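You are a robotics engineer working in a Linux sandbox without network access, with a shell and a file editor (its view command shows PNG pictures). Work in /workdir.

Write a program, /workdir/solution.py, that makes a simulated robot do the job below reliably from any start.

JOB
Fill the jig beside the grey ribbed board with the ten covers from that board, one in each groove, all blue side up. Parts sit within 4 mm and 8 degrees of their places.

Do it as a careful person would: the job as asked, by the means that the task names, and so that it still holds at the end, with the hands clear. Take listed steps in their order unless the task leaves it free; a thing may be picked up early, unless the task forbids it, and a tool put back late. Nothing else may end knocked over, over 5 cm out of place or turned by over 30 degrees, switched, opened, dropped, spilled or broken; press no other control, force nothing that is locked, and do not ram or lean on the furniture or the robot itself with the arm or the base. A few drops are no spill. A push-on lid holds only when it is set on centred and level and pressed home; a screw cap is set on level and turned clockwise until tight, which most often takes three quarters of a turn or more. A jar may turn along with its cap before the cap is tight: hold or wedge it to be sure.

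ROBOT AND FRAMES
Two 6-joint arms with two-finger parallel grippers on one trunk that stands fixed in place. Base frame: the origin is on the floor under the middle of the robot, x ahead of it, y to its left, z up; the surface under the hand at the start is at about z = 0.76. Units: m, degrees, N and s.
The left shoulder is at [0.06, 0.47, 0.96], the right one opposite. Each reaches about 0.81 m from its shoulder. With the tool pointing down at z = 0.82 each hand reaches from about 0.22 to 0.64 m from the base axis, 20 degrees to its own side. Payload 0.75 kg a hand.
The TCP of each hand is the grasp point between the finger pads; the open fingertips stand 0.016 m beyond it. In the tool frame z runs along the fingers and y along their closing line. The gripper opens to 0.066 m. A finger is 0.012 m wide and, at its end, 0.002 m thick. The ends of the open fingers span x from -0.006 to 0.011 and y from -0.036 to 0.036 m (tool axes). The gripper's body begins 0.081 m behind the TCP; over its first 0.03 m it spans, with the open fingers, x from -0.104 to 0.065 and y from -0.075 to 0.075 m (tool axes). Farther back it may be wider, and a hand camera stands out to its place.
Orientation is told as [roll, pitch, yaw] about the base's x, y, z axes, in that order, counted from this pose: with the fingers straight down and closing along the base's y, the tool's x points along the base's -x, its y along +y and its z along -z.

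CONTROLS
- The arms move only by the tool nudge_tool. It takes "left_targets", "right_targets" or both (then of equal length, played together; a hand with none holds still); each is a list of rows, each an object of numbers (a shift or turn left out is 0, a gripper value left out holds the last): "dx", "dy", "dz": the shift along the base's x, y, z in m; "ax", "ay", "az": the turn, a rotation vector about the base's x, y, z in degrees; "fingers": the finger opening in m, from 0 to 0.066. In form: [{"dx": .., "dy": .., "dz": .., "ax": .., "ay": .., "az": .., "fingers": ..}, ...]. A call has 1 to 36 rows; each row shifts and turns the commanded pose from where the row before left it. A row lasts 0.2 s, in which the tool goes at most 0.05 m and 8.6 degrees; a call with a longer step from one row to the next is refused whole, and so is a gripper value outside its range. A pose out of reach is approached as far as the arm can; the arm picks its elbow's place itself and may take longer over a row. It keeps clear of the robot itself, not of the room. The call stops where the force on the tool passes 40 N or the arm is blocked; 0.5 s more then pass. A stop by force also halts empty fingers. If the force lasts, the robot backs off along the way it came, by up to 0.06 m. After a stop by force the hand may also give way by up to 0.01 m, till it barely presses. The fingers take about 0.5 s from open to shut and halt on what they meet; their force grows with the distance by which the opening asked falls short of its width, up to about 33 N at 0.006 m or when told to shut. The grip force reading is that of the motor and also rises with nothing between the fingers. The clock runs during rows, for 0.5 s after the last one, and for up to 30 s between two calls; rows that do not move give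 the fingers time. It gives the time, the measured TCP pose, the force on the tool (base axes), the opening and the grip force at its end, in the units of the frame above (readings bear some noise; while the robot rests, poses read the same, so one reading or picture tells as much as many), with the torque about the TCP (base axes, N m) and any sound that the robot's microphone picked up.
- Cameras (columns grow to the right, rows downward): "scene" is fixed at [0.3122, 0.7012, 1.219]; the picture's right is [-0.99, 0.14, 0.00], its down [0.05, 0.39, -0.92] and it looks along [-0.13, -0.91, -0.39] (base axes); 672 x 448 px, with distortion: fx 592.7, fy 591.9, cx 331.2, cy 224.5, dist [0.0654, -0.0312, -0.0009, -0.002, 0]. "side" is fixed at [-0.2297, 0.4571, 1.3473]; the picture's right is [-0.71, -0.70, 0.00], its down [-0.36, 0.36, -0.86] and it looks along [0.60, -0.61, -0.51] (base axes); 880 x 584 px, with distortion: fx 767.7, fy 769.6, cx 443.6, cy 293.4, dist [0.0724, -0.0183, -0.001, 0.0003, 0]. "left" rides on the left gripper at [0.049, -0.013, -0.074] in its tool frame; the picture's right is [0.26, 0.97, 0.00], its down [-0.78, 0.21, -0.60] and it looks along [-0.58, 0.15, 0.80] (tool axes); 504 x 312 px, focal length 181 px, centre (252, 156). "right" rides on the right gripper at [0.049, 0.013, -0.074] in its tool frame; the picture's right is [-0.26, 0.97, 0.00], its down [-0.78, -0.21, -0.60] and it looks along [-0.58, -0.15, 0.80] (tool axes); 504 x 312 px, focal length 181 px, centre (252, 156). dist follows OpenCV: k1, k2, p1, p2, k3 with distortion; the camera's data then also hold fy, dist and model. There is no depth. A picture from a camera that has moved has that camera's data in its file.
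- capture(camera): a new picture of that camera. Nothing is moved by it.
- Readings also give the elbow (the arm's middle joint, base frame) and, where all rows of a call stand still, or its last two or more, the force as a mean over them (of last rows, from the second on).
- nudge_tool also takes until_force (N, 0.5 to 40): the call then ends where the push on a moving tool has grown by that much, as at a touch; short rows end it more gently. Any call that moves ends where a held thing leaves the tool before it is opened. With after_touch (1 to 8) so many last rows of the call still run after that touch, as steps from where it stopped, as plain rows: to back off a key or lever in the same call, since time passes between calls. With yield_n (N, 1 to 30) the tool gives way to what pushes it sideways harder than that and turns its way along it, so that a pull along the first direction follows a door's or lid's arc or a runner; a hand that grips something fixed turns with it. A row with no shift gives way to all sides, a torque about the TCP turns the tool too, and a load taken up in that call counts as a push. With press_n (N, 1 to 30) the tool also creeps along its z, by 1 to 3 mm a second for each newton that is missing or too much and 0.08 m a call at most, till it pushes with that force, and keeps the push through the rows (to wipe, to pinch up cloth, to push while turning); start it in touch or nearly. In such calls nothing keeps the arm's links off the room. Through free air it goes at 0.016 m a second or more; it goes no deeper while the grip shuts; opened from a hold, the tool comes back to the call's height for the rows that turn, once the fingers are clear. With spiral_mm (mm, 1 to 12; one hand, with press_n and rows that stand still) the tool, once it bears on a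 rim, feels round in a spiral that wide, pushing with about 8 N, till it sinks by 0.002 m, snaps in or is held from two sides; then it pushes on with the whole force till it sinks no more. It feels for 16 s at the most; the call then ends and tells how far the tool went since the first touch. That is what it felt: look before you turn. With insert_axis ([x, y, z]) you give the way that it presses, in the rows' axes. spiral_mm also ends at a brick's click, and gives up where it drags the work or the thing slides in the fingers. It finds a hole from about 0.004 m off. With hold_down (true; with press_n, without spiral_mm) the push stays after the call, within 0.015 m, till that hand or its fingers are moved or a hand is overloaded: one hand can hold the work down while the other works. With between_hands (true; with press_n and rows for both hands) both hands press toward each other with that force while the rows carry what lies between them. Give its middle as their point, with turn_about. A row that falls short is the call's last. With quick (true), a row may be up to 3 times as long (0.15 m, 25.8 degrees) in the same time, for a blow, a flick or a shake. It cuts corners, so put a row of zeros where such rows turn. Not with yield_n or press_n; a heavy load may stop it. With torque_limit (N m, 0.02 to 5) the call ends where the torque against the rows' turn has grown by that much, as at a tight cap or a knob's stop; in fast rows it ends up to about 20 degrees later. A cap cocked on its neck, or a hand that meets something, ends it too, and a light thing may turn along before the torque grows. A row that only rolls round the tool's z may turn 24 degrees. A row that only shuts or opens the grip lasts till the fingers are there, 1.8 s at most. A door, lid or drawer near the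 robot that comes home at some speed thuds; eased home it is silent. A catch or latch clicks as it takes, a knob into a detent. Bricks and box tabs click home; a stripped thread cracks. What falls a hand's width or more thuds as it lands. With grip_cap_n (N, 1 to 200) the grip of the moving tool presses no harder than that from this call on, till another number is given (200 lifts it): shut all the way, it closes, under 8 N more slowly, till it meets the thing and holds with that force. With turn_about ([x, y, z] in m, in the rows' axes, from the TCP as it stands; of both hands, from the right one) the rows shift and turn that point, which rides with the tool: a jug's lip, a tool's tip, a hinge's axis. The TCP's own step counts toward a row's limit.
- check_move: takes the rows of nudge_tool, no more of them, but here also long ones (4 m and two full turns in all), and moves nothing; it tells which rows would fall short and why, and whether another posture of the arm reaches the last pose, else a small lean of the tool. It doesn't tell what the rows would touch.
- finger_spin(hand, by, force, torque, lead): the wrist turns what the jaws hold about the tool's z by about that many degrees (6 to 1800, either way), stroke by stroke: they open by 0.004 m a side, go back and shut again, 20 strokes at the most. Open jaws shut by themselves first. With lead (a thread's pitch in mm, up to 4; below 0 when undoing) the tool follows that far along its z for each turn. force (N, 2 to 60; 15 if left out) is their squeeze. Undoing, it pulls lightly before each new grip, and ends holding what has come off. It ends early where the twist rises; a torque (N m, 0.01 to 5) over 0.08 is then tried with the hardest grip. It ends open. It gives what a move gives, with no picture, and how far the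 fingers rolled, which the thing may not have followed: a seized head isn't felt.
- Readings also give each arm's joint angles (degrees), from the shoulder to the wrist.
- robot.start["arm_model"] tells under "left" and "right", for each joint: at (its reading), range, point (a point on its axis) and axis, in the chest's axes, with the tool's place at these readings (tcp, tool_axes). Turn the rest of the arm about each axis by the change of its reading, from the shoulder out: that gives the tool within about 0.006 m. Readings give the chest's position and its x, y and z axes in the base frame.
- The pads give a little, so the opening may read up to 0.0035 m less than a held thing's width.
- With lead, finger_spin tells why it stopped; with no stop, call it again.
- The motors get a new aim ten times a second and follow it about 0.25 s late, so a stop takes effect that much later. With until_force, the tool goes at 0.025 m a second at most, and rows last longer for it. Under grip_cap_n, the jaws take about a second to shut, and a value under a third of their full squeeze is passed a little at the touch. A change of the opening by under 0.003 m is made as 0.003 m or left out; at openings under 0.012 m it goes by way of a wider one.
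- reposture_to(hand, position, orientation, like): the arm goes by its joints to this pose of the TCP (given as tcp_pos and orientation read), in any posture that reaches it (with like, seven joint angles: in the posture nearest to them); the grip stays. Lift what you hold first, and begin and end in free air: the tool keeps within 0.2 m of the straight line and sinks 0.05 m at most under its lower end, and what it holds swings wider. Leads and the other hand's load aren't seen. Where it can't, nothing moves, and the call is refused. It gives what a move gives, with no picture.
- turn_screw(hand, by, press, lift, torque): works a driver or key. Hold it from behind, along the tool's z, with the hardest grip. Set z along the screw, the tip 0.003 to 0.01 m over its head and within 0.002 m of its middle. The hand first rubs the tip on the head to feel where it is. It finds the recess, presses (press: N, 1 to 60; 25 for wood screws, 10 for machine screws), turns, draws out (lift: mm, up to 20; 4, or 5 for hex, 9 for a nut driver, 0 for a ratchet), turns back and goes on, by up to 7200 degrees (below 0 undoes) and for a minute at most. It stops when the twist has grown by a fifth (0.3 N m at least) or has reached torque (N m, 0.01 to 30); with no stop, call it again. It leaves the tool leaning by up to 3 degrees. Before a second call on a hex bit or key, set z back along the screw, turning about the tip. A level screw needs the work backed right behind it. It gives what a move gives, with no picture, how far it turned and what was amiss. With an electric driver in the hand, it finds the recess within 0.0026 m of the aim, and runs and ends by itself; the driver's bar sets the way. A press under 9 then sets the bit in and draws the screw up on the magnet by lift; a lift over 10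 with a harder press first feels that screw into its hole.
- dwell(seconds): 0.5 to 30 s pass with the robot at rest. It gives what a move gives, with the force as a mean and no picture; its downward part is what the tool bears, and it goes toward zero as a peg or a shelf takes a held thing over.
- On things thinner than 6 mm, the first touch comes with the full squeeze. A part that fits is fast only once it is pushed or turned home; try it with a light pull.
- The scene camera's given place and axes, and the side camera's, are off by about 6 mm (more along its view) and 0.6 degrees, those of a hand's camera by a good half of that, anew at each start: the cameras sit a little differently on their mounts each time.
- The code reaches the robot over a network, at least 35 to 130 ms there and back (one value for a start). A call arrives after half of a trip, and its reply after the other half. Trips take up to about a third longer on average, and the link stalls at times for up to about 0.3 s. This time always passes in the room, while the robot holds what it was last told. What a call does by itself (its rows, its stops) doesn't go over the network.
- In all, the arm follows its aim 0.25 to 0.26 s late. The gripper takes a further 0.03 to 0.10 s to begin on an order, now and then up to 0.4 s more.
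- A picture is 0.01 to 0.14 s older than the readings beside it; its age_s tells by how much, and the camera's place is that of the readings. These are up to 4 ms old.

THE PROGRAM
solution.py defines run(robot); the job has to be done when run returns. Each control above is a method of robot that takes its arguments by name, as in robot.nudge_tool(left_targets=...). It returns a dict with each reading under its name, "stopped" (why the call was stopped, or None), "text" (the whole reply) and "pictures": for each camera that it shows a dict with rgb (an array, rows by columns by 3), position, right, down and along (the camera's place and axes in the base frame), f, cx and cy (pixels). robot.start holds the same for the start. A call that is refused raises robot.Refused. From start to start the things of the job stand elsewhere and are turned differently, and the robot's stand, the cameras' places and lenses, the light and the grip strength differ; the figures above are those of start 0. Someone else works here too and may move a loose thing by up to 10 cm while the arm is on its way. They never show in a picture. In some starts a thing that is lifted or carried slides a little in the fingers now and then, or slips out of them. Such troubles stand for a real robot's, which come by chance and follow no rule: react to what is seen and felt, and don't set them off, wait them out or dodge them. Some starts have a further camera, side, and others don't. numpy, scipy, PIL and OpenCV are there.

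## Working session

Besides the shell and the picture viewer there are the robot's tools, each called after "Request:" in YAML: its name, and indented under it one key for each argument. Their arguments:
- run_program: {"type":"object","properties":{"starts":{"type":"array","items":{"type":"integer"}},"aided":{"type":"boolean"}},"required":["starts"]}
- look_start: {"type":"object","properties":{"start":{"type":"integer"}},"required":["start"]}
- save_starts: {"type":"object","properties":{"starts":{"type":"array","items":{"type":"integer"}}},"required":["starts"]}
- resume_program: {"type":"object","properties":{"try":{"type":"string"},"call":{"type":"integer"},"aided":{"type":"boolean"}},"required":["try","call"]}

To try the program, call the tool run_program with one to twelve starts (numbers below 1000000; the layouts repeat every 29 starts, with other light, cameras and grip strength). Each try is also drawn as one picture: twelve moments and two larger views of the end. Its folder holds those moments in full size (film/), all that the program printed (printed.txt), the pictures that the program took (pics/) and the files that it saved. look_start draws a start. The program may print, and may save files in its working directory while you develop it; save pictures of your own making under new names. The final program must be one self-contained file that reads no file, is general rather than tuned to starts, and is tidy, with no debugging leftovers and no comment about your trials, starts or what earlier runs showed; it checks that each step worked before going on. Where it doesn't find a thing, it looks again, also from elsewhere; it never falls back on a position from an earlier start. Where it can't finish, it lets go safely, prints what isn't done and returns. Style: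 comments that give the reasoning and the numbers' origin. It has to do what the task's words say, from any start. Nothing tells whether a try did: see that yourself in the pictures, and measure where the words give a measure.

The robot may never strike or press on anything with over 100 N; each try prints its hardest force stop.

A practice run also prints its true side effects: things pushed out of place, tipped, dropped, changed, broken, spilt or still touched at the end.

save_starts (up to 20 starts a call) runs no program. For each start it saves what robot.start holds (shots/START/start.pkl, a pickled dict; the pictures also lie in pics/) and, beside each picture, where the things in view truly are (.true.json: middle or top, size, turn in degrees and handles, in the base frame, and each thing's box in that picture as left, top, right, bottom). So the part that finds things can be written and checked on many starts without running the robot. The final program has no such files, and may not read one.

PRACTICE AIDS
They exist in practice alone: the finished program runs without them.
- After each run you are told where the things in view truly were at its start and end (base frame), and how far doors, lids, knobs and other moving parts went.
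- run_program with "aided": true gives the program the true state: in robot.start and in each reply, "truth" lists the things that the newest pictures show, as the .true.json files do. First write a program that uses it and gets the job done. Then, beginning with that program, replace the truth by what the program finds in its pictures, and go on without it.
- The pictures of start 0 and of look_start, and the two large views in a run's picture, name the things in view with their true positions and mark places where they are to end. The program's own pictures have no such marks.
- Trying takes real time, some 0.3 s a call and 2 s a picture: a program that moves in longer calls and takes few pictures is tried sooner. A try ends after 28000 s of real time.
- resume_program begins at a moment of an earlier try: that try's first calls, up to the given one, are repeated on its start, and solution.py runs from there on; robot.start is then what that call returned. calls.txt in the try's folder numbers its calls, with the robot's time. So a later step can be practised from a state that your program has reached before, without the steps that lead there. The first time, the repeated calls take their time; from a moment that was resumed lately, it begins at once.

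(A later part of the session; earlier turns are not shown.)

```bash
cd /workdir && cat src/10_geom* src/30_vision*
```

```text
"""Fill the jig with the ten covers from the ribbed board, one in each groove, blue side up.

The arms read their poses some millimetres and degrees wrong, and a groove leaves about 1 mm of room.
So all is measured with the camera of the hand that is at work: its mount is found from its own
fingertips, and its height and tilt from the level tops of the board and the jig.

A cover that lies blue side up is taken by its sides and let go just over a groove. One that lies
orange side up is passed to the other hand, which turns it over, and is laid down to be gripped anew.
At the end each cover is pressed level and the jig is inspected from three places.

Each step checks its result. If one fails (a cover slips, a thing has been moved), the hands draw
back, all ten covers are looked for again, and the work goes on from what is then seen.
"""
import copy
import itertools
from collections import namedtuple

import cv2
import numpy as np
from scipy.spatial.transform import Rotation

MM = 1e-3
DEG = np.pi / 180


def pose(xyz=(0, 0, 0), turn=(0, 0, 0)):
    """4x4 pose from a position and a rotation vector."""
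    T = np.eye(4)
    T[:3, :3] = cv2.Rodrigues(np.array(turn, float))[0]
    T[:3, 3] = xyz
    return T


def frame(R, xyz):
    T = np.eye(4)
    T[:3, :3] = Rotation.from_matrix(R).as_matrix()
    T[:3, 3] = xyz
    return T


def shift(x=0.0, y=0.0, z=0.0):
    return pose((x, y, z))


def spin(x=0.0, y=0.0, z=0.0):
    return pose(turn=(x, y, z))


def inv(T):
    return np.linalg.inv(T)


def apply(T, points):
    return np.asarray(points) @ T[:3, :3].T + T[:3, 3]


def gap(A, B):
    """Shift and rotation vector, in outer axes, that take pose A to pose B."""
    return np.r_[B[:3, 3] - A[:3, 3], Rotation.from_matrix(B[:3, :3] @ A[:3, :3].T).as_rotvec()]


def heading(T):
    return np.arctan2(T[1, 0], T[0, 0])


def flat(T, z):
    """The level pose at height z with T's place and heading."""
    return pose((*T[:2, 3], z), (0, 0, heading(T)))


def unit(v):
    return v / np.maximum(np.linalg.norm(v, axis=-1, keepdims=True), 1e-12)


# ---------------------------------------------------------------------------
# Shapes. Sizes were measured on the parts; each frame lies on the part's top,
# with x along the covers, the grooves or the board's rows.
# ---------------------------------------------------------------------------

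TABLE = 0.76
BOARD_TOP = TABLE + 11 * MM
JIG_TOP = TABLE + 16 * MM
BOARD_HALF = np.array([75, 100]) * MM
JIG_HALF = np.array([36, 84]) * MM
COVER_HALF = np.array([30.3, 6.55]) * MM  # without the small nub at one end
COVER_THICK = 5 * MM                      # widest at the rim, which is on the blue side
ROWS = np.array([-38, 38]) * MM           # midway between the board's two pairs of ribs
SLOTS = np.arange(-2, 3) * 39 * MM
GROOVES = (np.arange(10) - 4.5) * 14.8 * MM
SEAT = 2 * MM                             # a seated cover stands this far proud of the jig
ROLL_AXIS = 4.3 * MM                      # from a cover's face up to the centre of its belly's curve


def edge(a, b, step):
    """Rows of point and direction along a straight edge, given in mm."""
    a, b = np.array(a, float), np.array(b, float)
    count = int(np.linalg.norm(b - a) / step) + 2
    return np.c_[np.linspace(a, b, count) * MM, np.tile(unit(b - a), (count, 1))]


# kind: a key of EDGES; points: for each place on the outline, one point per level.
Shape = namedtuple("Shape", "kind points directions")


def outline(kind, half, levels=((0, 0),)):
    """A counter-clockwise outline from one half of it, at levels of (height, inset) in mm.

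    With several levels it stands for the silhouette of a solid."""
    rows = np.vstack(half)
    rows = np.vstack([rows, rows * [-1, -1, 1, -1, -1, 1]])
    inward = np.cross([0, 0, 1], rows[:, 3:])
    points = [rows[:, :3] + (inset * inward + [0, 0, z]) * MM for z, inset in levels]
    return Shape(kind, np.stack(points, 1), rows[:, 3:])


def half_cover():
    length, radius = COVER_HALF / MM
    a = np.radians([-70, -55, -40, -28, 28, 40, 55, 70])   # the nub may hide the very end
    arc = np.c_[(length - radius + radius * np.cos(a)) * MM, radius * np.sin(a) * MM, 0 * a,
                -np.sin(a), np.cos(a), 0 * a]
    return [edge((radius - length, -radius, 0), (length - radius, -radius, 0), 2.5), arc]


HALF_JIG = [edge((36, -79, 0), (36, 79, 0), 2.5), edge((31, 84, 0), (24, 84, 0), 1.5),
            edge((17, 76, 0), (-17, 76, 0), 2), edge((-24, 84, 0), (-31, 84, 0), 1.5)]
JIG_FACE = outline("jig face", HALF_JIG)
JIG_SOLID = outline("jig solid", HALF_JIG, [(0, 0), (-16, 0)])
# The board's thin base plate, leaving out where the four ribs end.
BOARD_PLATE = outline("board", [edge((75, -97, 0), (75, 97, 0), 3)]
                      + [edge((a, 100, 0), (b, 100, 0), 2.5)
                         for a, b in ((73, 64), (50, 26), (12, -12), (-26, -50), (-64, -73))],
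                      [(-8, 0), (-11, 0)])
BLUE_FACE = outline("blue", half_cover(), [(0, 0.25)])
ORANGE_HULL = outline("orange", half_cover(), [(0, 0), (2.3, 0), (3.8, 1), (4.9, 3)])


# A piece of what is fitted: its pose on the whole, and how far (x, y, z, roll, pitch, yaw) it may be from there.
Part = namedtuple("Part", "shape place slack", defaults=(np.eye(4), np.zeros(6)))


def seated_part(groove):
    """A cover in its groove, in the jig's frame. It has 2 mm of play lengthwise, and it can roll
    about the centre of its belly's curve, which lies above its face."""
    return Part(outline("blue", half_cover(), [(-ROLL_AXIS / MM, 0.25)]), shift(0, GROOVES[groove], SEAT + ROLL_AXIS),
                np.array([2 * MM, 0.15 * MM, 0.1 * MM, 5 * DEG, 0.2 * DEG, 0.3 * DEG]))


def resting_part(place, blue):
    """A cover that lies level on the board's ribs."""
    return Part(BLUE_FACE if blue else ORANGE_HULL, place,
                np.array([3 * MM, 3 * MM, 0.15 * MM, 1 * DEG, 0.3 * DEG, 4 * DEG]))


def finger_edges(width):
    """The sharp edges of both fingertips that a hand's own camera sees, in the tip frame."""
    rows = []
    for side in (1, -1):
        y = side * (width / MM / 2 + 0.1)
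        near, far = np.array([5.2, y, 0]), np.array([-4.3, y, 0])
        back = near + [0, 1.9 * side, 0]
        outer, inner = np.array([0.21, 0.42 * side, -1]), np.array([-0.35, 0.09 * side, -1])
        for ends in ((back + 20 * outer, back + 2 * outer), (0.8 * near + 0.2 * far, 0.2 * near + 0.8 * far),
                     (far + 2 * inner, far + 20 * inner)):
            rows.append(edge(*ends[::side], 1.3))
    rows = np.vstack(rows)
    return Shape("finger", rows[:, None, :3], rows[:, 3:])


def finger_corners(width, side, heights=(0, 60)):
    """Corners of a wedge that holds one finger, so many mm from its end, in the tip frame."""
    y = width / MM / 2
    return np.array([[x, side * (y + out), -h] for h in heights
                     for x in (5.2 + 0.21 * h, -4.3 - 0.35 * h) for out in (0, 2 + 0.45 * h)]) * MM


# ---------------------------------------------------------------------------
# Seeing
# ---------------------------------------------------------------------------

def greenness(c):
    return (c[..., 1] - c[..., 0]) / (c[..., 1] + 10)


def white_balance(rgb):
    """Gains that make the commonest light near-grey on the mat (board, glare, scale) grey.

    None is below 1, so that what is burnt out stays white."""
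    rgb = cv2.blur(rgb.astype(np.float32), (3, 3))
    mat = (greenness(rgb) > 0.45) & (rgb[..., 1] > 0.8 * rgb[..., 2]) & (rgb[..., 1] > 70)
    if mat.sum() < 500:
        return np.ones(3)
    bench = cv2.fillConvexPoly(np.zeros(mat.shape, np.uint8), cv2.convexHull(cv2.findNonZero(mat.astype(np.uint8))), 1)
    logs = np.log(rgb[(bench > 0) & (rgb.min(-1) > 0.7 * np.median(rgb[mat][:, 1])) & (rgb.max(-1) < 245)])
    tints, tint = logs - logs.mean(1, keepdims=True), np.zeros(3)
    for radius in (0.35, 0.2, 0.1, 0.1):
        close = tints[np.abs(tints - tint).max(1) < radius]
        if len(close) > 100:
            tint = np.median(close, 0)
    return np.exp(tint.max() - tint)


# count: outline points that fit; share: of those in view; doubt: what is left of the spread;
# parts: the same for each part, with its pose counted from its place.
Fit = namedtuple("Fit", "pose count share doubt parts")


class Picture:
    """A hand camera's picture, with the camera's pose and a class for each pixel."""

    def __init__(self, shot, tip, mount, gain, width, doubt=(0, 0)):
        rgb = np.minimum(shot["rgb"] * gain, 255).astype(np.float32)
        self.rgb, self.blurred = (cv2.GaussianBlur(rgb, (0, 0), sigma) for sigma in (0.6, 1.8))
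        self.focal, self.centre = shot["f"], np.array([shot["cx"], shot["cy"]]) - 0.5
        self.tip, self.mount = tip, mount
        self.doubt = doubt   # in the height and the tilt of the hand
        self.raw = shot["rgb"]

        # Colour differences over brightness hardly change with the exposure. A blue face in
        # glare is as pale as the mat in glare, so both pass here and the outline decides later.
        red, green, blue = np.moveaxis(self.rgb, -1, 0)
        top = self.rgb.max(-1)
        cyan, blueness = (green - red) / (top + 10), (blue - green) / (top + 10)
        mat = (cyan > 0.3) & (blueness < -0.05)
        level = np.median(green[mat]) if mat.sum() > 500 else 130.0
        is_blue = (cyan > 0.055) & (((blueness > 0.05) & (cyan > 0.15) & (blue > 0.6 * level))
                                   | ((blueness > -0.075) & (blue > min(1.3 * level, 225))))
        is_orange = (red - blue > 0.12 * top + 10) & (cyan < 0.02)
        # Broad dark patches are the robot's own parts; narrow ones are only shadows.
        dark = (top < 0.7 * level) & (np.ptp(self.rgb, axis=-1) < 0.22 * level)
        dark = cv2.morphologyEx(dark.astype(np.uint8), cv2.MORPH_OPEN, np.ones((7, 7), np.uint8))
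        self.known = known = 1 - cv2.dilate(dark, np.ones((3, 3), np.uint8)).astype(np.float32)
        self.classes = np.dstack([known, known * (mat & ~is_blue), known * is_blue, known * is_orange])
        self.clear = np.ones_like(known)
        for side in (1, -1):
            self.hide(apply(tip, finger_corners(width, side)))

    def hide(self, corners):
        """Leave out what lies behind a convex body."""
        hull = cv2.convexHull(np.round(self.project(corners)).astype(np.int32))
        covered = cv2.fillConvexPoly(np.zeros(self.clear.shape, np.uint8), hull, 1)
        covered = cv2.dilate(covered, np.ones((3, 3), np.uint8))
        for image in (self.clear, self.known, self.classes):
            image[covered > 0] = 0

    @property
    def camera(self):
        return self.tip @ self.mount

    def project(self, points):
        X = apply(inv(self.camera), points)
        return X[..., :2] / np.maximum(X[..., 2:], MM) * self.focal + self.centre

    @staticmethod
    def sample(image, pixels, how=cv2.INTER_LINEAR):
        pixels = pixels.astype(np.float32)
        return cv2.remap(image, pixels[..., 0], pixels[..., 1], how)

    def from_above(self, T, half, step):
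        """The classes (known, mat, blue, orange) on a grid in T's plane, and the grid."""
        x, y = np.meshgrid(*[np.arange(-round(h / step), round(h / step) + 1) * step for h in half])
        grid = apply(T, np.dstack([x, y, 0 * x]))
        return np.moveaxis(self.sample(self.classes, self.project(grid)), -1, 0), grid

    def shares(self, T, half):
        """How much of a rectangle is seen, and how much of that is mat, blue and orange."""
        seen, *rest = self.from_above(T, half, min(half) / 4)[0].mean((1, 2))
        return (seen, *(share / max(seen, 1e-3) for share in rest))

    def spread(self, across, yaw, height=0.0, tilt=0.0):
        """How far a thing may seem to be from where it is expected, with the doubt in the hand's pose."""
        height, tilt = np.hypot(self.doubt, [height, tilt])
        return np.array([across, across, height, tilt, tilt, yaw])

    def along_ray(self, T, z):
        """T, slid along the line of sight to height z."""
        ray = T[:3, 3] - self.camera[:3, 3]
        return shift(*(ray * (z - T[2, 3]) / ray[2])) @ T

    def edges(self, T, shape, reach):
        """Search across an outline at pose T, so many pixels each way, for the picture's edges.

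        Gives its points for which one is found, their normals, the edges' pixels, and how many are in view."""
        weights, accept, over_dark = EDGES[shape.kind]
        mask = np.ones_like(self.clear) if shape.kind == "finger" else self.clear if over_dark else self.known
        index = np.arange(len(shape.points))
        pixels = self.project(apply(T, shape.points))
        along = unit(self.project(apply(T, shape.points[:, 0] + 1e-4 * shape.directions)) - pixels[:, 0])
        normals = np.c_[-along[:, 1], along[:, 0]]
        outermost = np.einsum("nkd,nd->nk", pixels, normals).argmax(1)
        points, pixels = shape.points[index, outermost], pixels[index, outermost]

        # A wide search goes by broad edges, so as not to be caught by highlights.
        image, step = (self.blurred, 1.0) if reach > 8 else (self.rgb, 0.5)
        steps = np.arange(-reach / step - 4, reach / step + 4.1) * step
        across = pixels[:, None] + normals[:, None] * steps[:, None]
        colours, free = self.sample(image, across, cv2.INTER_CUBIC), self.sample(mask, across) > 0.99
        drop = (colours[:, 3:-5] - colours[:, 5:-3]) @ weights
        free = free[:, :-8] & free[:, 8:]
        allowed = free & accept(colours[:, 1:-7], colours[:, 7:-1])
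        steps = steps[4:-4]
        best = np.argmax(drop * allowed * (1 - 0.4 * (steps / reach) ** 2), 1)
        peak = best.clip(1, len(steps) - 2)
        before, at, after = (drop[index, peak + k] for k in (-1, 0, 1))
        offset = steps[peak] + step * (0.5 * (before - after) / np.minimum(before - 2 * at + after, -1e-6)).clip(-1, 1)
        found = (best == peak) & allowed[index, peak] & (at > 7)
        in_view = free[:, len(steps) // 2] | found
        self.us = getattr(self, "us", []) + [pixels]  # DEV
        return points[found], normals[found], (pixels + normals * offset[:, None])[found], in_view

    def fit(self, expected, parts, spread, reaches, start=None, pivot=(0, 0, 0)):
        """Move a pose, and the parts within their slack, until their outlines lie on the picture's edges.

        spread: how far (x, y, z, roll, pitch, yaw about the pivot) the pose may be from expected.
        reaches: how many pixels to search across the outlines, round by round."""
        # The unknowns, six to a row: the whole's offset, each part's, and for each kind of edge
        # the part of a pixel by which blur and overexposure move it outward.
        prior = np.array([spread, *(part.slack for part in parts), np.full(len(EDGES), 0.25)])
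        unknowns = np.zeros_like(prior)
        home, from_pivot = expected @ shift(*pivot), inv(shift(*pivot))
        if start is not None:
            unknowns[0] = gap(np.eye(4), inv(home) @ start @ shift(*pivot))

        def poses():
            whole, *offsets = (pose(row[:3], row[3:]) for row in unknowns[:-1])
            return home @ whole, [home @ whole @ from_pivot @ part.place @ T for part, T in zip(parts, offsets)]

        camera = self.camera
        for reach in reaches:
            self.us = []  # DEV
            found = [self.edges(T, part.shape, reach) for part, T in zip(parts, poses()[1])]
            points, normals, targets, in_view = zip(*found)
            owner = np.repeat(np.arange(len(parts)), [len(own) for own in points])
            kind = np.array([list(EDGES).index(part.shape.kind) for part in parts])[owner]
            normals, targets, rows = np.vstack(normals), np.vstack(targets), np.arange(len(owner))
            for _ in range(3):
                whole, placed = poses()
                world = np.vstack([apply(T, own) for T, own in zip(placed, points)])
                X = apply(inv(camera), world)
                depth = np.maximum(X[:, 2:], MM)
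                miss = np.sum((X[:, :2] / depth * self.focal + self.centre - targets) * normals, 1) + unknowns[-1, kind]
                slope = np.c_[normals, -np.sum(normals * X[:, :2] / depth, 1)] * self.focal / depth @ camera[:3, :3].T
                J = np.zeros((len(rows), *prior.shape))
                for row, T in ((0, np.broadcast_to(whole, (len(rows), 4, 4))), (1 + owner, np.array(placed)[owner])):
                    lever = np.stack([slope, np.cross(world - T[:, :3, 3], slope)], 1)
                    J[rows, row] = (lever @ T[:, :3, :3]).reshape(-1, 6)
                J[rows, -1, kind] = 1
                J = (J * prior).reshape(len(rows), prior.size)
                weight = 0.25 / (max(0.12 * reach, 0.3) ** 2 + miss ** 2)   # Cauchy; neighbours err alike, hence 0.25
                covariance = inv(J.T @ (J * weight[:, None]) + np.eye(prior.size))
                step = covariance @ (J.T @ (weight * miss) + (unknowns / np.maximum(prior, 1e-9)).ravel())
                unknowns -= step.reshape(prior.shape) * prior
        doubts = np.sqrt(np.diag(covariance)).reshape(prior.shape) * prior
        counts = np.bincount(owner[np.abs(miss) < 0.7], minlength=len(parts))
        seen = np.array([own.sum() for own in in_view])
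        self.debug = dict(u=np.vstack(self.us), tgt=targets, r=miss, grow=unknowns[-1])  # DEV
        each = [Fit(pose(row[:3], row[3:]), count, count / max(total, 1), doubt, ())
                for row, count, total, doubt in zip(unknowns[1:], counts, seen, doubts[1:])]
        return Fit(poses()[0] @ from_pivot, counts.sum(), counts.sum() / max(seen.sum(), 1), doubts[0], each)


# For each kind of edge: the mix of red, green and blue that drops across it, a test of the
# colours just inside and outside, and whether it still counts against a dark background.
EDGES = {
    "finger": ([-0.3, -0.6, -0.1], lambda a, b: a.mean(-1) < 120, True),
    "board": ([1, 0, 0], lambda a, b: (greenness(a) < 0.25) & (greenness(b) > 0.3)
              & (a[..., 0] < 1.3 * a[..., 2]), False),
    "jig solid": ([1, -1, 0], lambda a, b: (greenness(a) < 0.1) & (greenness(b) > -0.05)
                  & (b[..., 2] < b[..., 1] + 10), False),
    "jig face": ([1, 0, 0], lambda a, b: a[..., 0] > a[..., 2], False),
    "blue": ([-0.5, 0, 1], lambda a, b: (a[..., 2] > a[..., 0]) & (a[..., 2] > 0.88 * a[..., 1]), True),
    "orange": ([0.7, 0, -0.7], lambda a, b: a[..., 0] > 1.15 * a[..., 2], True),
}


def calibrate_mount(shot, mount, gain, width):
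    """The camera's pose in the tip frame, from the fingertips in its own picture.

    The mounts are off by up to 10 mm but turned by only about 0.3 degrees."""
    picture = Picture(shot, np.eye(4), mount, gain, width)
    spread = [4 * MM, 4 * MM, 5 * MM] + [0.25 * DEG] * 3
    fits = [picture.fit(np.eye(4), [Part(finger_edges(width))], spread, (8, 5, 3, 2, 2), shift(x * MM, y * MM))
            for x in (-4, 0, 4) for y in (-3, 0, 3)]
    return inv(max(fits, key=lambda fit: fit.count).pose) @ mount


def matches(inside, around, grid, half, border, angles, least, count):
    """Level poses, best first, where a rectangle and the border round it gather most evidence."""
    step = np.linalg.norm(grid[0, 1] - grid[0, 0])
    radius = int(np.linalg.norm(half + border) / step) + 1
    x, y = np.meshgrid(*[np.arange(-radius, radius + 1) * step] * 2)
    scores = []
    for angle in angles:
        u, v = x * np.cos(angle) + y * np.sin(angle), y * np.cos(angle) - x * np.sin(angle)
        beyond = np.maximum(np.abs(u) - half[0], np.abs(v) - half[1])
        body = np.clip(0.5 - beyond / step, 0, 1)
        ring = np.clip(0.5 - (beyond - border) / step, 0, 1) - body
        scores.append(sum(cv2.filter2D(evidence, -1, kernel / kernel.sum(), borderType=cv2.BORDER_CONSTANT)
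                          for evidence, kernel in ((inside, body), (around, ring))))
    scores, found = np.array(scores), []
    while len(found) < count and scores.max() > least:
        turn, *at = np.unravel_index(scores.argmax(), scores.shape)
        T = pose(grid[tuple(at)], (0, 0, angles[turn]))
        found.append(T)
        near = (np.abs(apply(inv(T), grid)[..., :2]) < 1.5 * half).all(-1)
        alike = np.abs(np.sin(angles - angles[turn])) < 0.7
        scores[alike[:, None, None] & near] = -np.inf
    return found


def fit_top(picture, T, rough, parts):
    """The fit of a board or a jig that lies within about 15 mm of a level pose: first by its rough parts."""
    spread, pivot = picture.spread(20 * MM, 6 * DEG), apply(inv(T), picture.tip[:3, 3])
    reach = min(15 * MM * picture.focal / (picture.camera[2, 3] - T[2, 3]), 24)
    near = picture.fit(T, rough, spread, np.ceil(reach * np.array([1, 0.6, 0.3, 0.15])), pivot=pivot)
    return picture.fit(T, parts, spread, (4, 3, 2, 2), near.pose, pivot)


def find_boards(picture, around, radius, swing, covers):
    """Fits of boards within a radius of a pose and turned from it by at most swing degrees.

    From close by little of the outline is in view; the covers on the board then give the scale."""
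    (known, mat, _, orange), grid = picture.from_above(shift(*around[:2, 3], TABLE + 4 * MM),
                                                       np.full(2, radius + 0.13), 3 * MM)
    starts = matches(known - 4 * mat - orange, mat - 0.4 * (known - mat - orange), grid, BOARD_HALF, 15 * MM,
                     heading(around) + np.arange(-swing, swing, 3) * DEG, 0.15, 3)
    parts, found = [Part(BOARD_PLATE), *covers], []
    for T in starts + [around]:
        fit = fit_top(picture, flat(T, BOARD_TOP), [Part(part.shape, part.place) for part in parts], parts)
        seen, mat, blue, orange = picture.shares(fit.pose @ shift(z=-8 * MM), BOARD_HALF - 5 * MM)
        # Ten covers take up 30 % of a board. Less of its outline will do if it is just where it was.
        grey = seen > 0.15 and mat < 0.08 and orange < 0.3 and blue + orange < 0.55
        unmoved = np.linalg.norm(fit.pose[:2, 3] - around[:2, 3]) < 12 * MM
        if grey and fit.share > 0.6 and fit.count >= (32 if unmoved else 50):
            found.append(fit)
    return found


def find_jigs(picture, around, radius, swing, covers):
    """The same for jigs. Their ends may be hidden and their grooves are all alike, hence the extra starts."""
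    (known, mat, blue, orange), grid = picture.from_above(shift(*around[:2, 3], JIG_TOP - 4 * MM),
                                                          np.full(2, radius + 0.11), 2.5 * MM)
    grey = known - mat - blue - orange
    starts = matches(orange + 0.7 * blue - 3 * mat - 0.6 * grey, 0.7 * mat - orange, grid, JIG_HALF, 12 * MM,
                     heading(around) + np.arange(-swing, swing, 3) * DEG, 0.25, 4)
    found = []
    for T in starts + [T @ shift(y=y * MM) for T in starts[:1] + [around] for y in (-10, 10)] + [around]:
        fit = fit_top(picture, flat(T, JIG_TOP), [Part(JIG_SOLID)], [Part(JIG_FACE), *covers])
        _, mat, blue, orange = picture.shares(fit.pose, JIG_HALF - [2 * MM, 9 * MM])
        # In overexposed pictures much of the jig is white, and then the outline has to be all the surer.
        coloured = blue + orange > (0.2 if fit.count >= 80 and fit.share > 0.78 else 0.5)
        if fit.count >= 40 and fit.share > 0.68 and mat < 0.08 and coloured:
            found.append(fit)
    return found


def fit_roll(picture, jig, groove):
    """How far the cover in a groove is rolled, and the doubt in that; None if its outline isn't there."""
    part = seated_part(groove)
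    home, spread = jig @ part.place, [2 * MM, 0.25 * MM, 0.3 * MM, 15 * DEG, 1 * DEG, 1 * DEG]
    fits = [picture.fit(home, [Part(part.shape)], spread, (3, 2, 2), home @ spin(x=a * DEG)) for a in (0, -22, 22)]
    fit = max(fits, key=lambda fit: fit.count + 3 * (fit is fits[0]))
    off = gap(np.eye(4), inv(home) @ fit.pose)
    note("    roll", groove, off / np.repeat([MM, DEG], 3), round(fit.doubt[3] / DEG, 1), fit.count, round(fit.share, 2))  # DEV
    inside = (np.abs(off[[0, 1, 5]]) < [3.5 * MM, 1 * MM, 2 * DEG]).all()
    return (off[3], fit.doubt[3]) if inside and fit.count >= 16 and fit.share > 0.6 else None


def fit_cover(picture, expected, blue, spread, start=None, pivot=(0, 0, 0)):
    return picture.fit(expected, [Part(BLUE_FACE if blue else ORANGE_HULL)], spread, (6, 4, 2, 2), start, pivot)


def spot_covers(picture, plane, half, blue, swing=90):
    """Rough poses of covers of one colour in a rectangle of a plane."""
    (known, _, is_blue, is_orange), grid = picture.from_above(plane, half + COVER_HALF[0], 1.5 * MM)
    colour = is_blue if blue else is_orange
    found = matches(colour - 0.3 * (known - colour), -colour, apply(inv(plane), grid),
                    COVER_HALF - MM, 5 * MM, np.arange(-swing, swing, 6) * DEG, 0.25, 16)
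    return [plane @ T for T in found]


def redder(picture, jig, grid):
    """How much redder than the jig the orange is at each point of a grid on it, and whether the point is seen.

    The jig is orange too, but at the same green a cover's red is 1.5 times the jig's, which counts as about 1
    here. The cameras flatten bright tones about like tanh, and that is undone first. Where red is burnt out,
    a cover is still pinker than the jig, by 10 levels of blue."""
    red, green, blue = np.moveaxis(cv2.GaussianBlur(picture.raw.astype(np.float32), (0, 0), 0.8), -1, 0)
    white = max(np.percentile(red, 99.9), 225) + 3
    red = 4 * np.log(np.arctanh((red / white).clip(0.01, 0.995) ** 2.2)) + 0.06 * blue
    layers = np.dstack([red, green / 255, cv2.erode(picture.classes[..., 3], np.ones((3, 3))), picture.known])
    own = picture.sample(layers, picture.project(picture.from_above(jig, JIG_HALF, MM)[1]))
    own = own[own[..., 2] > 0.99]
    curve, weight = np.zeros(3), np.ones(len(own))
    for _ in range(6 if len(own) > 100 else 0):   # a median curve, which a cover among the points doesn't bend
        curve = np.polyfit(own[:, 1], own[:, 0], 2, w=weight)
        weight = (np.abs(own[:, 0] - np.polyval(curve, own[:, 1])) + 0.1) ** -0.5
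    pixels = picture.project(apply(jig, grid + [0, 0, 1.5 * MM]))
    red, green, _, known = np.moveaxis(picture.sample(layers, pixels), -1, 0)
    orange = picture.sample(picture.classes[..., 3], pixels)
    return orange * (red - np.polyval(curve, green)).clip(-1, 1.5) - 0.5 * (known - orange), known


def seams(picture, jig, grid, filled):
    """At the height of a blue cover on top of the seated ones: for each point of a grid, whether it is
    no blue face, whether it is one though none is due, the reverse, and whether the point is seen.

    The 2 mm seams between seated covers are darker in blue than what is beside them; highlights aren't."""
    points = apply(jig, grid + [0, 0, SEAT + COVER_THICK])
    pixels, disc = picture.project(points), cv2.getStructuringElement(cv2.MORPH_ELLIPSE, (9, 9))
    blue = picture.sample(picture.rgb[..., 2].copy(), pixels)
    known, _, is_blue, _ = np.moveaxis(picture.sample(picture.classes, pixels), -1, 0)
    dip = 1 - blue / np.maximum(cv2.morphologyEx(blue, cv2.MORPH_CLOSE, disc), 1)
    seam = np.maximum(((dip - 0.03) / 0.15).clip(0, 1), 1 - cv2.morphologyEx(is_blue, cv2.MORPH_CLOSE, disc))
    rays = points - picture.camera[:3, 3]
    x, y, _ = np.moveaxis(apply(inv(jig), points - rays / rays[..., 2:] * COVER_THICK), -1, 0)
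    off_axis = np.hypot((np.abs(x) - 25 * MM).clip(0), np.abs(y[..., None] - GROOVES[filled]).min(-1, initial=1))
    due = (0.75 + (off_axis - COVER_HALF[1]) / MM).clip(0, 1)
    known = cv2.erode(known, np.ones((3, 3)))
    return known * seam, known * due * (1 - seam), known * seam * (1 - due), known


def spot_on_jig(views, blue, filled, least, place=np.eye(4), half=JIG_HALF, swing=90):
    """Poses, best first and in the jig's frame, of covers that lie on it within a rectangle round a place.

    Neither orange on the jig nor blue on seated covers has an outline to fit.
    views: pictures, each with the jig's pose in it."""
    step = 0.7 * MM if blue or swing < 45 else 1.5 * MM
    x, y = np.meshgrid(*[np.arange(-h, h, step) for h in half + COVER_HALF[0]])
    grid = apply(place, np.dstack([x, y, 0 * x]))
    *sums, seen = np.sum([seams(*view, grid, filled) if blue else redder(*view, grid) for view in views], 0)
    means = (sums / np.maximum(seen, 1)).astype(np.float32)
    if blue:
        seam, hidden, new = means
        evidence = np.minimum(hidden, 0.5) - 2 * seam, 0.5 * (new - hidden)
        body, border = COVER_HALF - [2.2 * MM, 0.7 * MM], 2 * MM
    else:
        evidence, body, border = (means[0], -means[0].clip(0)), COVER_HALF - 0.5 * MM, 4 * MM
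    angles = np.arange(-swing, swing + 1, 2 if swing < 45 else 3 if blue else 5) * DEG
    found = matches(*evidence, np.dstack([x, y, 0 * x]), body, border, angles, least, 5)
    return [place @ shift(z=blue * (SEAT + COVER_THICK)) @ T for T in found if (np.abs(T[:2, 3]) < half).all()]
```

```bash
cd /workdir && cat src/40_arm*
```

```text
# ---------------------------------------------------------------------------
# Moving. Poses are those of the tip frame: tool axes, midway between the
# ends of the fingers.
# ---------------------------------------------------------------------------

TIP = shift(3 * MM, 0, 16 * MM)
FINGERS_DOWN = np.diag([-1.0, 1.0, -1.0, 1.0])
JOINTS = [0, 1, 3, 4, 5, 6]   # the third of the seven that are read never moves
WRIST = 0.216                 # from the wrist's centre to the fingertips
EASY_REACH = 0.55             # shoulder to wrist; beyond it the hand comes to rest less exactly
PLAN_REACH = 0.588
FULL_REACH = 0.598            # the elbow is straight at 0.606
TRAVEL_HEIGHT = 0.80          # the tallest thing near the work, a hand roller, ends at 0.785
OPEN = 0.066
NO_CAP = 200                  # N; as a cap on the grip, this lifts it

# Friction lets each joint rest anywhere in a band round its command. The bands' middles and
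# half widths were measured; the shoulder's is worth 20 mm at the fingertips. So every exact
# move ends with a run-up, which brings each joint to a known edge of its band.
BAND_MIDDLE = np.array([0.0, 1.3, 0.22, 0.0, -0.05, 0.0]) * DEG
BAND_HALF = np.array([0.15, 1.05, 0.25, 0.1, 0.1, 0.15]) * DEG
RUN_UP = np.array([1.0, -4.0, -2.2, 1.2, 1.2, 1.2]) * DEG   # from about 40 mm above and 25 mm aside
EASE = 0.7                    # of half a band; more would set the joint moving back


class Setback(Exception):
    """A step didn't work out; the scene has to be looked at anew."""


class Arm:
    """One arm, its gripper and its camera."""

    def __init__(self, robot, side):
        self.robot, self.side = robot, side
        model = robot.start["arm_model"][side]
        chest = frame(np.array(robot.start["chest axes"]).T, robot.start["chest position"])
        self.zero = np.radians(model["at"])[JOINTS]
        self.limits = np.radians(model["range"])[JOINTS]
        self.points = apply(chest, np.array(model["point"])[JOINTS])
        self.axes = unit(np.array(model["axis"])[JOINTS] @ chest[:3, :3].T)
        self.home = chest @ frame(np.array(model["tool_axes"]).T, model["tcp"]) @ TIP
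        self.shoulder = self.points[1]
        self.outward = np.sign(self.shoulder[1])

        # The hand truly is tilted by some degrees about its tips and some millimetres higher or
        # lower than it reads. Both are learned from the level tops of the board and the jig.
        self.tilt, self.lift = np.eye(4), 0.0
        self.doubt, self.levelled_at = np.array([6 * MM, 3 * DEG]), np.eye(4)
        self.middle = {"down": BAND_MIDDLE.copy(), "level": BAND_MIDDLE.copy()}
        self.held = None   # the Cover in the fingers, in the tip frame
        self.cap = NO_CAP
        self.inland = 0.35   # an x well inside the bench's front edge, over which covers are carried
        self.read(robot.start)
        self.aim, self.carried_to = self.q.copy(), self.tip[:2, 3]

        shot = robot.start["pictures"][side]
        camera = frame(np.array([shot["right"], shot["down"], shot["along"]]).T, shot["position"])
        self.gain = white_balance(shot["rgb"])
        self.mount = calibrate_mount(shot, inv(self.tip) @ camera, self.gain, self.width)

    # Kinematics

    def forward(self, q):
        """The tip's pose as it reads at joint angles q, and its Jacobian."""
        T, points, axes = np.eye(4), [], []
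        for point, axis, angle in zip(self.points, self.axes, q - self.zero):
            points.append(apply(T, point))
            axes.append(T[:3, :3] @ axis)
            step = pose(turn=axis * angle)
            step[:3, 3] = point - step[:3, :3] @ point
            T = T @ step
        T = T @ self.home
        return T, np.vstack([np.cross(axes, T[:3, 3] - np.array(points)).T, np.transpose(axes)])

    def true_pose(self, q):
        T = self.forward(q)[0]
        return frame(self.tilt[:3, :3] @ T[:3, :3], T[:3, 3] + [0, 0, self.lift])

    @property
    def tip(self):
        return self.true_pose(self.q)

    def as_read(self, T):
        return frame(self.tilt[:3, :3].T @ T[:3, :3], T[:3, 3] - [0, 0, self.lift])

    def solve(self, target, q):
        """The joint angles near q for a true pose, or None."""
        target = self.as_read(target)
        for _ in range(60):
            T, J = self.forward(q)
            miss = gap(T, target)
            if np.abs(miss).max() < 1e-6:
                return q
            step = np.linalg.solve(J.T @ J + 1e-6 * np.eye(6), J.T @ miss)
            q = q + step * min(1, 0.4 / np.abs(step).max())
        return None

    def wrist(self, tips):
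        """From the shoulder to the wrist, for one pose or a stack of them."""
        return tips[..., :3, 3] - WRIST * tips[..., :3, 2] @ self.tilt[:3, :3] - self.shoulder

    def effort(self, tips, reach=PLAN_REACH):
        """How awkward poses with the fingers down are, counted like degrees of lean; inf if out of reach."""
        wrist = self.wrist(tips)
        stretch = np.linalg.norm(wrist, axis=-1)
        # The last joint can't point the tool's -x back at the shoulder.
        turnable = np.sum(unit(wrist[..., :2]) * unit(tips[..., :2, 0]), -1) < np.cos(22 * DEG)
        # The gripper's body stands out toward -x, and tall things stand at the back of the bench.
        overhang = tips[..., 0, :] @ [-0.107, 0, -0.11, 1] - 0.55
        effort = (0.02 * (stretch - 0.3) + 0.4 * (stretch - EASY_REACH).clip(0) + 0.3 * overhang.clip(0)) / MM
        return np.where(turnable & (stretch < reach), effort, np.inf)

    def posture(self, target):
        """Joint angles for a pose with the fingers down, or level and toward the other arm; or None."""
        wrist = self.wrist(target)
        if np.linalg.norm(wrist) > FULL_REACH:
            return None
        waist = -self.outward * np.arctan2(wrist[1], wrist[0])
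        if target[2, 2] < -0.5:
            guess = [waist, 0.5, 1.4, 0, 1.2, waist + self.outward * heading(target @ FINGERS_DOWN)]
        else:
            guess = [waist, 0.5, 2.3, 2.2, 1.4, -1.3 if target[0, 0] < 0 else 1.85]
        q = self.solve(target, np.array(guess))
        if q is None:
            return None
        q = (q + np.pi) % (2 * np.pi) - np.pi
        inside = (q > self.limits[:, 0] + 5 * DEG) & (q < self.limits[:, 1] - 5 * DEG)
        return q if inside.all() else None

    # Readings and pictures

    def read(self, reply):
        """Joint angles and pose are both rounded; together they give the joints more finely."""
        def reading(name):
            return reply[f"{self.side}_{name}"]

        turn = Rotation.from_euler("xyz", reading("orientation"), degrees=True).as_matrix()
        tip = frame(turn @ FINGERS_DOWN[:3, :3], reading("tcp_pos")) @ TIP
        q = np.radians(reading("joint angles"))[JOINTS]
        T, J = self.forward(q)
        weight = 1 / np.repeat([1e-4, 8e-4], 3)
        A = np.vstack([J * weight[:, None], np.eye(6) / 5e-4])
        self.q = q + np.linalg.lstsq(A, np.r_[gap(T, tip) * weight, np.zeros(6)], rcond=None)[0]
        self.width = reading("width")

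    def look(self):
        shot = self.robot.capture(camera=self.side)["pictures"][self.side]
        # The errors drift with the posture, so doubt comes back as the hand moves on.
        moved = min(np.linalg.norm(gap(self.levelled_at, self.tip) / np.repeat([0.15, 60 * DEG], 3)), 1)
        doubt = np.hypot(self.doubt, moved * np.array([2.5 * MM, 2 * DEG]))
        picture = Picture(shot, self.tip, self.mount, self.gain, self.width, doubt)
        trace(picture)  # DEV
        return picture

    def level(self, picture, fit, height):
        """Correct the hand's pose so that a fitted top is level and at its known height."""
        turn = spin(*np.cross(fit.pose[:3, 2], [0, 0, 1]))
        pivot = shift(*picture.tip[:3, 3])
        change = pivot @ turn @ inv(pivot)
        rise = height - (change @ fit.pose)[2, 3]
        self.tilt, self.lift = turn @ self.tilt, self.lift + rise
        self.doubt = picture.doubt = np.array([fit.doubt[2], fit.doubt[3:5].max()])
        self.levelled_at = picture.tip = self.tip
        note("   level", fit.count, round(fit.share, 2), "turn", gap(np.eye(4), turn)[3:5] / DEG, "rise", round(rise / MM, 1), "tilt", gap(np.eye(4), self.tilt)[3:5] / DEG, "lift", round(self.lift / MM, 1), "doubt", picture.doubt / [MM, DEG])  # DEV
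        return shift(z=rise) @ change @ fit.pose

    # Motion

    def take_over(self):
        """Rows count from the commanded pose, which can't be read; so set it, such that the arm stays put."""
        self.aim = self.q - self.bands(self.q)
        tcp = self.forward(self.aim)[0] @ inv(TIP)
        angles = Rotation.from_matrix((tcp @ FINGERS_DOWN)[:3, :3]).as_euler("xyz", degrees=True)
        try:
            self.read(self.robot.reposture_to(hand=self.side, position=tcp[:3, 3].tolist(), orientation=angles.tolist(),
                                              like=np.insert(np.degrees(self.aim), 2, 0).tolist()))
        except self.robot.Refused as refusal:
            print(f"The {self.side} arm's command is taken to be where it stands: {refusal}")

    def rows_to(self, aim):
        """Rows of at most 30 mm and 7 degrees that command the joints evenly to these angles."""
        for count in itertools.count(1 + int(np.abs(aim - self.aim).max() / (7 * DEG))):
            poses = [self.forward(q)[0] @ inv(TIP) for q in np.linspace(self.aim, aim, count + 1)]
            steps = np.array([gap(a, b) for a, b in zip(poses, poses[1:])]) / np.repeat([1, DEG], 3)
            if (np.linalg.norm(steps.reshape(-1, 2, 3), axis=-1) < [30 * MM, 7]).all():
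                self.aim = aim.copy()
                return [dict(zip(("dx", "dy", "dz", "ax", "ay", "az"), step)) for step in steps.tolist()]

    def play(self, aims, width=None, force=NO_CAP):
        """Command the joints through these angles. Whatever cuts that short is a setback."""
        rows, options = [row for aim in aims for row in self.rows_to(aim)], {}
        if width is not None:
            # Under a low cap the fingers stall up to 6 mm short of an opening, so it lasts only as long as a grip.
            rows[0]["fingers"] = min(width, OPEN)
            options["grip_cap_n"], self.cap = min(force, self.cap), force
        for first in range(0, len(rows), 36):
            try:
                reply = self.robot.nudge_tool(**{f"{self.side}_targets": rows[first:first + 36]}, **options)
            except self.robot.Refused as refusal:
                raise Setback(f"a move of the {self.side} arm was refused: {refusal}") from None
            self.read(reply)
            if self.held:
                self.check_hold()
            if reply["stopped"] or "out of reach" in reply["text"]:
                raise Setback(f"the {self.side} arm fell short: {reply['stopped'] or 'out of reach'}")

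    def grips_cover(self):
        """A cover is 13 mm wide and 61 to 63 mm long, and the pads give by up to 3.5 mm."""
        return 8.5 * MM < self.width < 15 * MM or 54 * MM < self.width < 64 * MM

    def check_hold(self):
        """A cover that slips may also roll on edge between the fingers, and is then still held by its faces."""
        self.carried_to = self.tip[:2, 3]
        if self.width < 1.2 * MM:
            self.held = None
            raise Setback(f"the {self.side} hand has lost its cover")
        if not (self.grips_cover() or self.held.on_edge):
            self.held.on_edge = True
            self.held.pose = self.held.pose @ shift(z=-8 * MM)   # it now stands out by up to that much more
            raise Setback(f"the cover has rolled on edge in the {self.side} hand")

    def set_fingers(self, width):
        self.play([self.aim] * 3, width)

    def shut(self, force):
        self.play([self.aim] * 3, 0.0, force)

    def bands(self, q):
        return self.middle["down" if self.forward(q)[0][2, 2] < -0.5 else "level"]

    def line(self, start, goal):
        """Joint angles from start to goal that keep the fingertips on a straight line. With a cover
        the line bends away from the bench's edge, so that one that slips doesn't end on the floor."""
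        ends = self.true_pose(start)[:3, 3], self.true_pose(goal)[:3, 3]
        length, path = np.linalg.norm(ends[1] - ends[0]), []
        count = 1 + int(max(length / (55 * MM), np.abs(goal - start).max() / (12 * DEG)))
        for s in np.linspace(0, 1, count + 1)[1:]:
            q = start + (goal - start) * s
            tip = frame(self.true_pose(q)[:3, :3], ends[0] + (ends[1] - ends[0]) * s)
            if self.held:
                room = max(EASY_REACH - np.linalg.norm(self.wrist(tip)), 0)
                tip[0, 3] += np.clip(self.inland - tip[0, 3], 0, min(0.7 * length * min(s, 1 - s), room))
            on_line = self.solve(tip, q)
            path.append(q if on_line is None or np.abs(on_line - q).max() > 40 * DEG else on_line)
        return path

    def shifted(self, q, vector):
        """Joint angles with the hand shifted from where it is at q; q itself if that is out of reach."""
        moved = self.solve(shift(*vector) @ self.true_pose(q), q)
        return q if moved is None else moved

    def leading(self, path):
        """Commands for a path of joint angles: each joint is led by half its band, the way it moves."""
        leads = [np.tanh((b - a) / (0.1 * DEG)) * BAND_HALF for a, b in zip(path, path[1:])]
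        return [q - self.bands(q) + lead for q, lead in zip(path, leads[:1] + leads)]

    def move_by(self, vector):
        """Straight toward the work or away from it, which a run-up is not."""
        commands = self.leading([self.q] + [self.shifted(self.q, s * np.array(vector)) for s in (0.3, 0.7, 1)])
        self.play(commands + commands[-1:])

    def travel(self, target):
        """The joint angles that carry the hand over the bench to above a pose, and the posture there."""
        goal = self.posture(target)
        if goal is None:
            raise Setback(f"a pose is out of the {self.side} arm's reach")
        start, end = (self.shifted(q, [0, 0, max(TRAVEL_HEIGHT - self.true_pose(q)[2, 3], 0) + 15 * MM])
                      for q in (self.q, goal))
        return [start] + self.line(start, end), goal

    def pass_through(self, target, width=None):
        self.play(self.leading([self.q] + self.travel(target)[0]), width)

    def go(self, target, width=None):
        """To a pose, within some millimetres."""
        path, goal = self.travel(target)
        self.run_up(goal, width, before=path)

    def run_up(self, q, width=None, before=(), back=None, plumb=0.0, learn=0.7):
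        """Bring every joint to q from a known side: at a slant from above, with the last plumb metres straight
        down, or straight from back metres behind. Then ease the commands toward the bands' middles, since a
        joint at the edge of its band creeps on."""
        start = RUN_UP if back is None else self.shifted(q, -back * self.true_pose(q)[:3, 2]) - q
        middle, over = self.bands(q), self.shifted(q, [0, 0, plumb]) - q
        aim = q - middle - np.sign(start) * BAND_HALF
        steps = [aim + over + start * s for s in (1, 0.75, 0.55, 0.4, 0.27, 0.16, 0.07, 0)]
        steps += [aim + over * s for s in ((0.8, 0.5, 0.2, 0, 0) if plumb else (0,))]
        eased = aim + np.sign(start) * EASE * BAND_HALF
        self.play([*self.leading([self.q, *before, q + over + start]), *steps, eased], width)
        note("     band", self.side, (self.q - q) / DEG * 10, middle / DEG * 10)  # DEV
        middle += learn * (self.q - q).clip(-DEG, DEG)
        middle[:] = middle.clip(BAND_MIDDLE - 1.5 * DEG, BAND_MIDDLE + 1.5 * DEG)

    def reach(self, target):
        """The joint angles for a pose close by."""
        goal = self.solve(target, self.q)
        if goal is None:
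            raise Setback(f"a pose is out of the {self.side} arm's reach")
        return goal

    def settle(self, target, tolerance, width=None, back=None, plumb=0.0):
        """To a pose close by; tells whether it got within a tolerance along the tool's axes. The joints
        stick and slip by about 0.7 mm each time, so the run-up is repeated till the readings are right."""
        goal, middle, short = self.reach(target), self.bands(self.q).copy(), []
        for attempt in range(12):
            rise = target[2, 3] + plumb - self.tip[2, 3]
            way_out = [self.shifted(self.q, [0, 0, s * rise]) for s in (0.6, 1, 1.3) if plumb and rise > 0]
            self.run_up(goal, width, way_out, back, plumb, learn=0.4)
            miss = apply(inv(target), self.tip[:3, 3])
            note("   settle", attempt, miss / MM)  # DEV
            if (np.abs(miss) < np.array(tolerance) * (1 + attempt / 10)).all():
                return True
            short.append(-miss[2])
            if short[-1] > 4.5 * MM:   # friction alone leaves it 4 mm short at the most, so there is nothing to learn
                self.bands(self.q)[:] = middle
            if attempt >= 2 and min(short[-3:]) > 1.2 * MM and short[-1] > 0.75 * short[-3]:
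                break   # something is in the way
        self.bands(self.q)[:] = middle
        return False

    def press(self, height):
        """Come straight down on something by aiming for a height beyond it; 4 mm too far give 5 to 25 N."""
        self.move_by([0, 0, height - self.tip[2, 3]])
```

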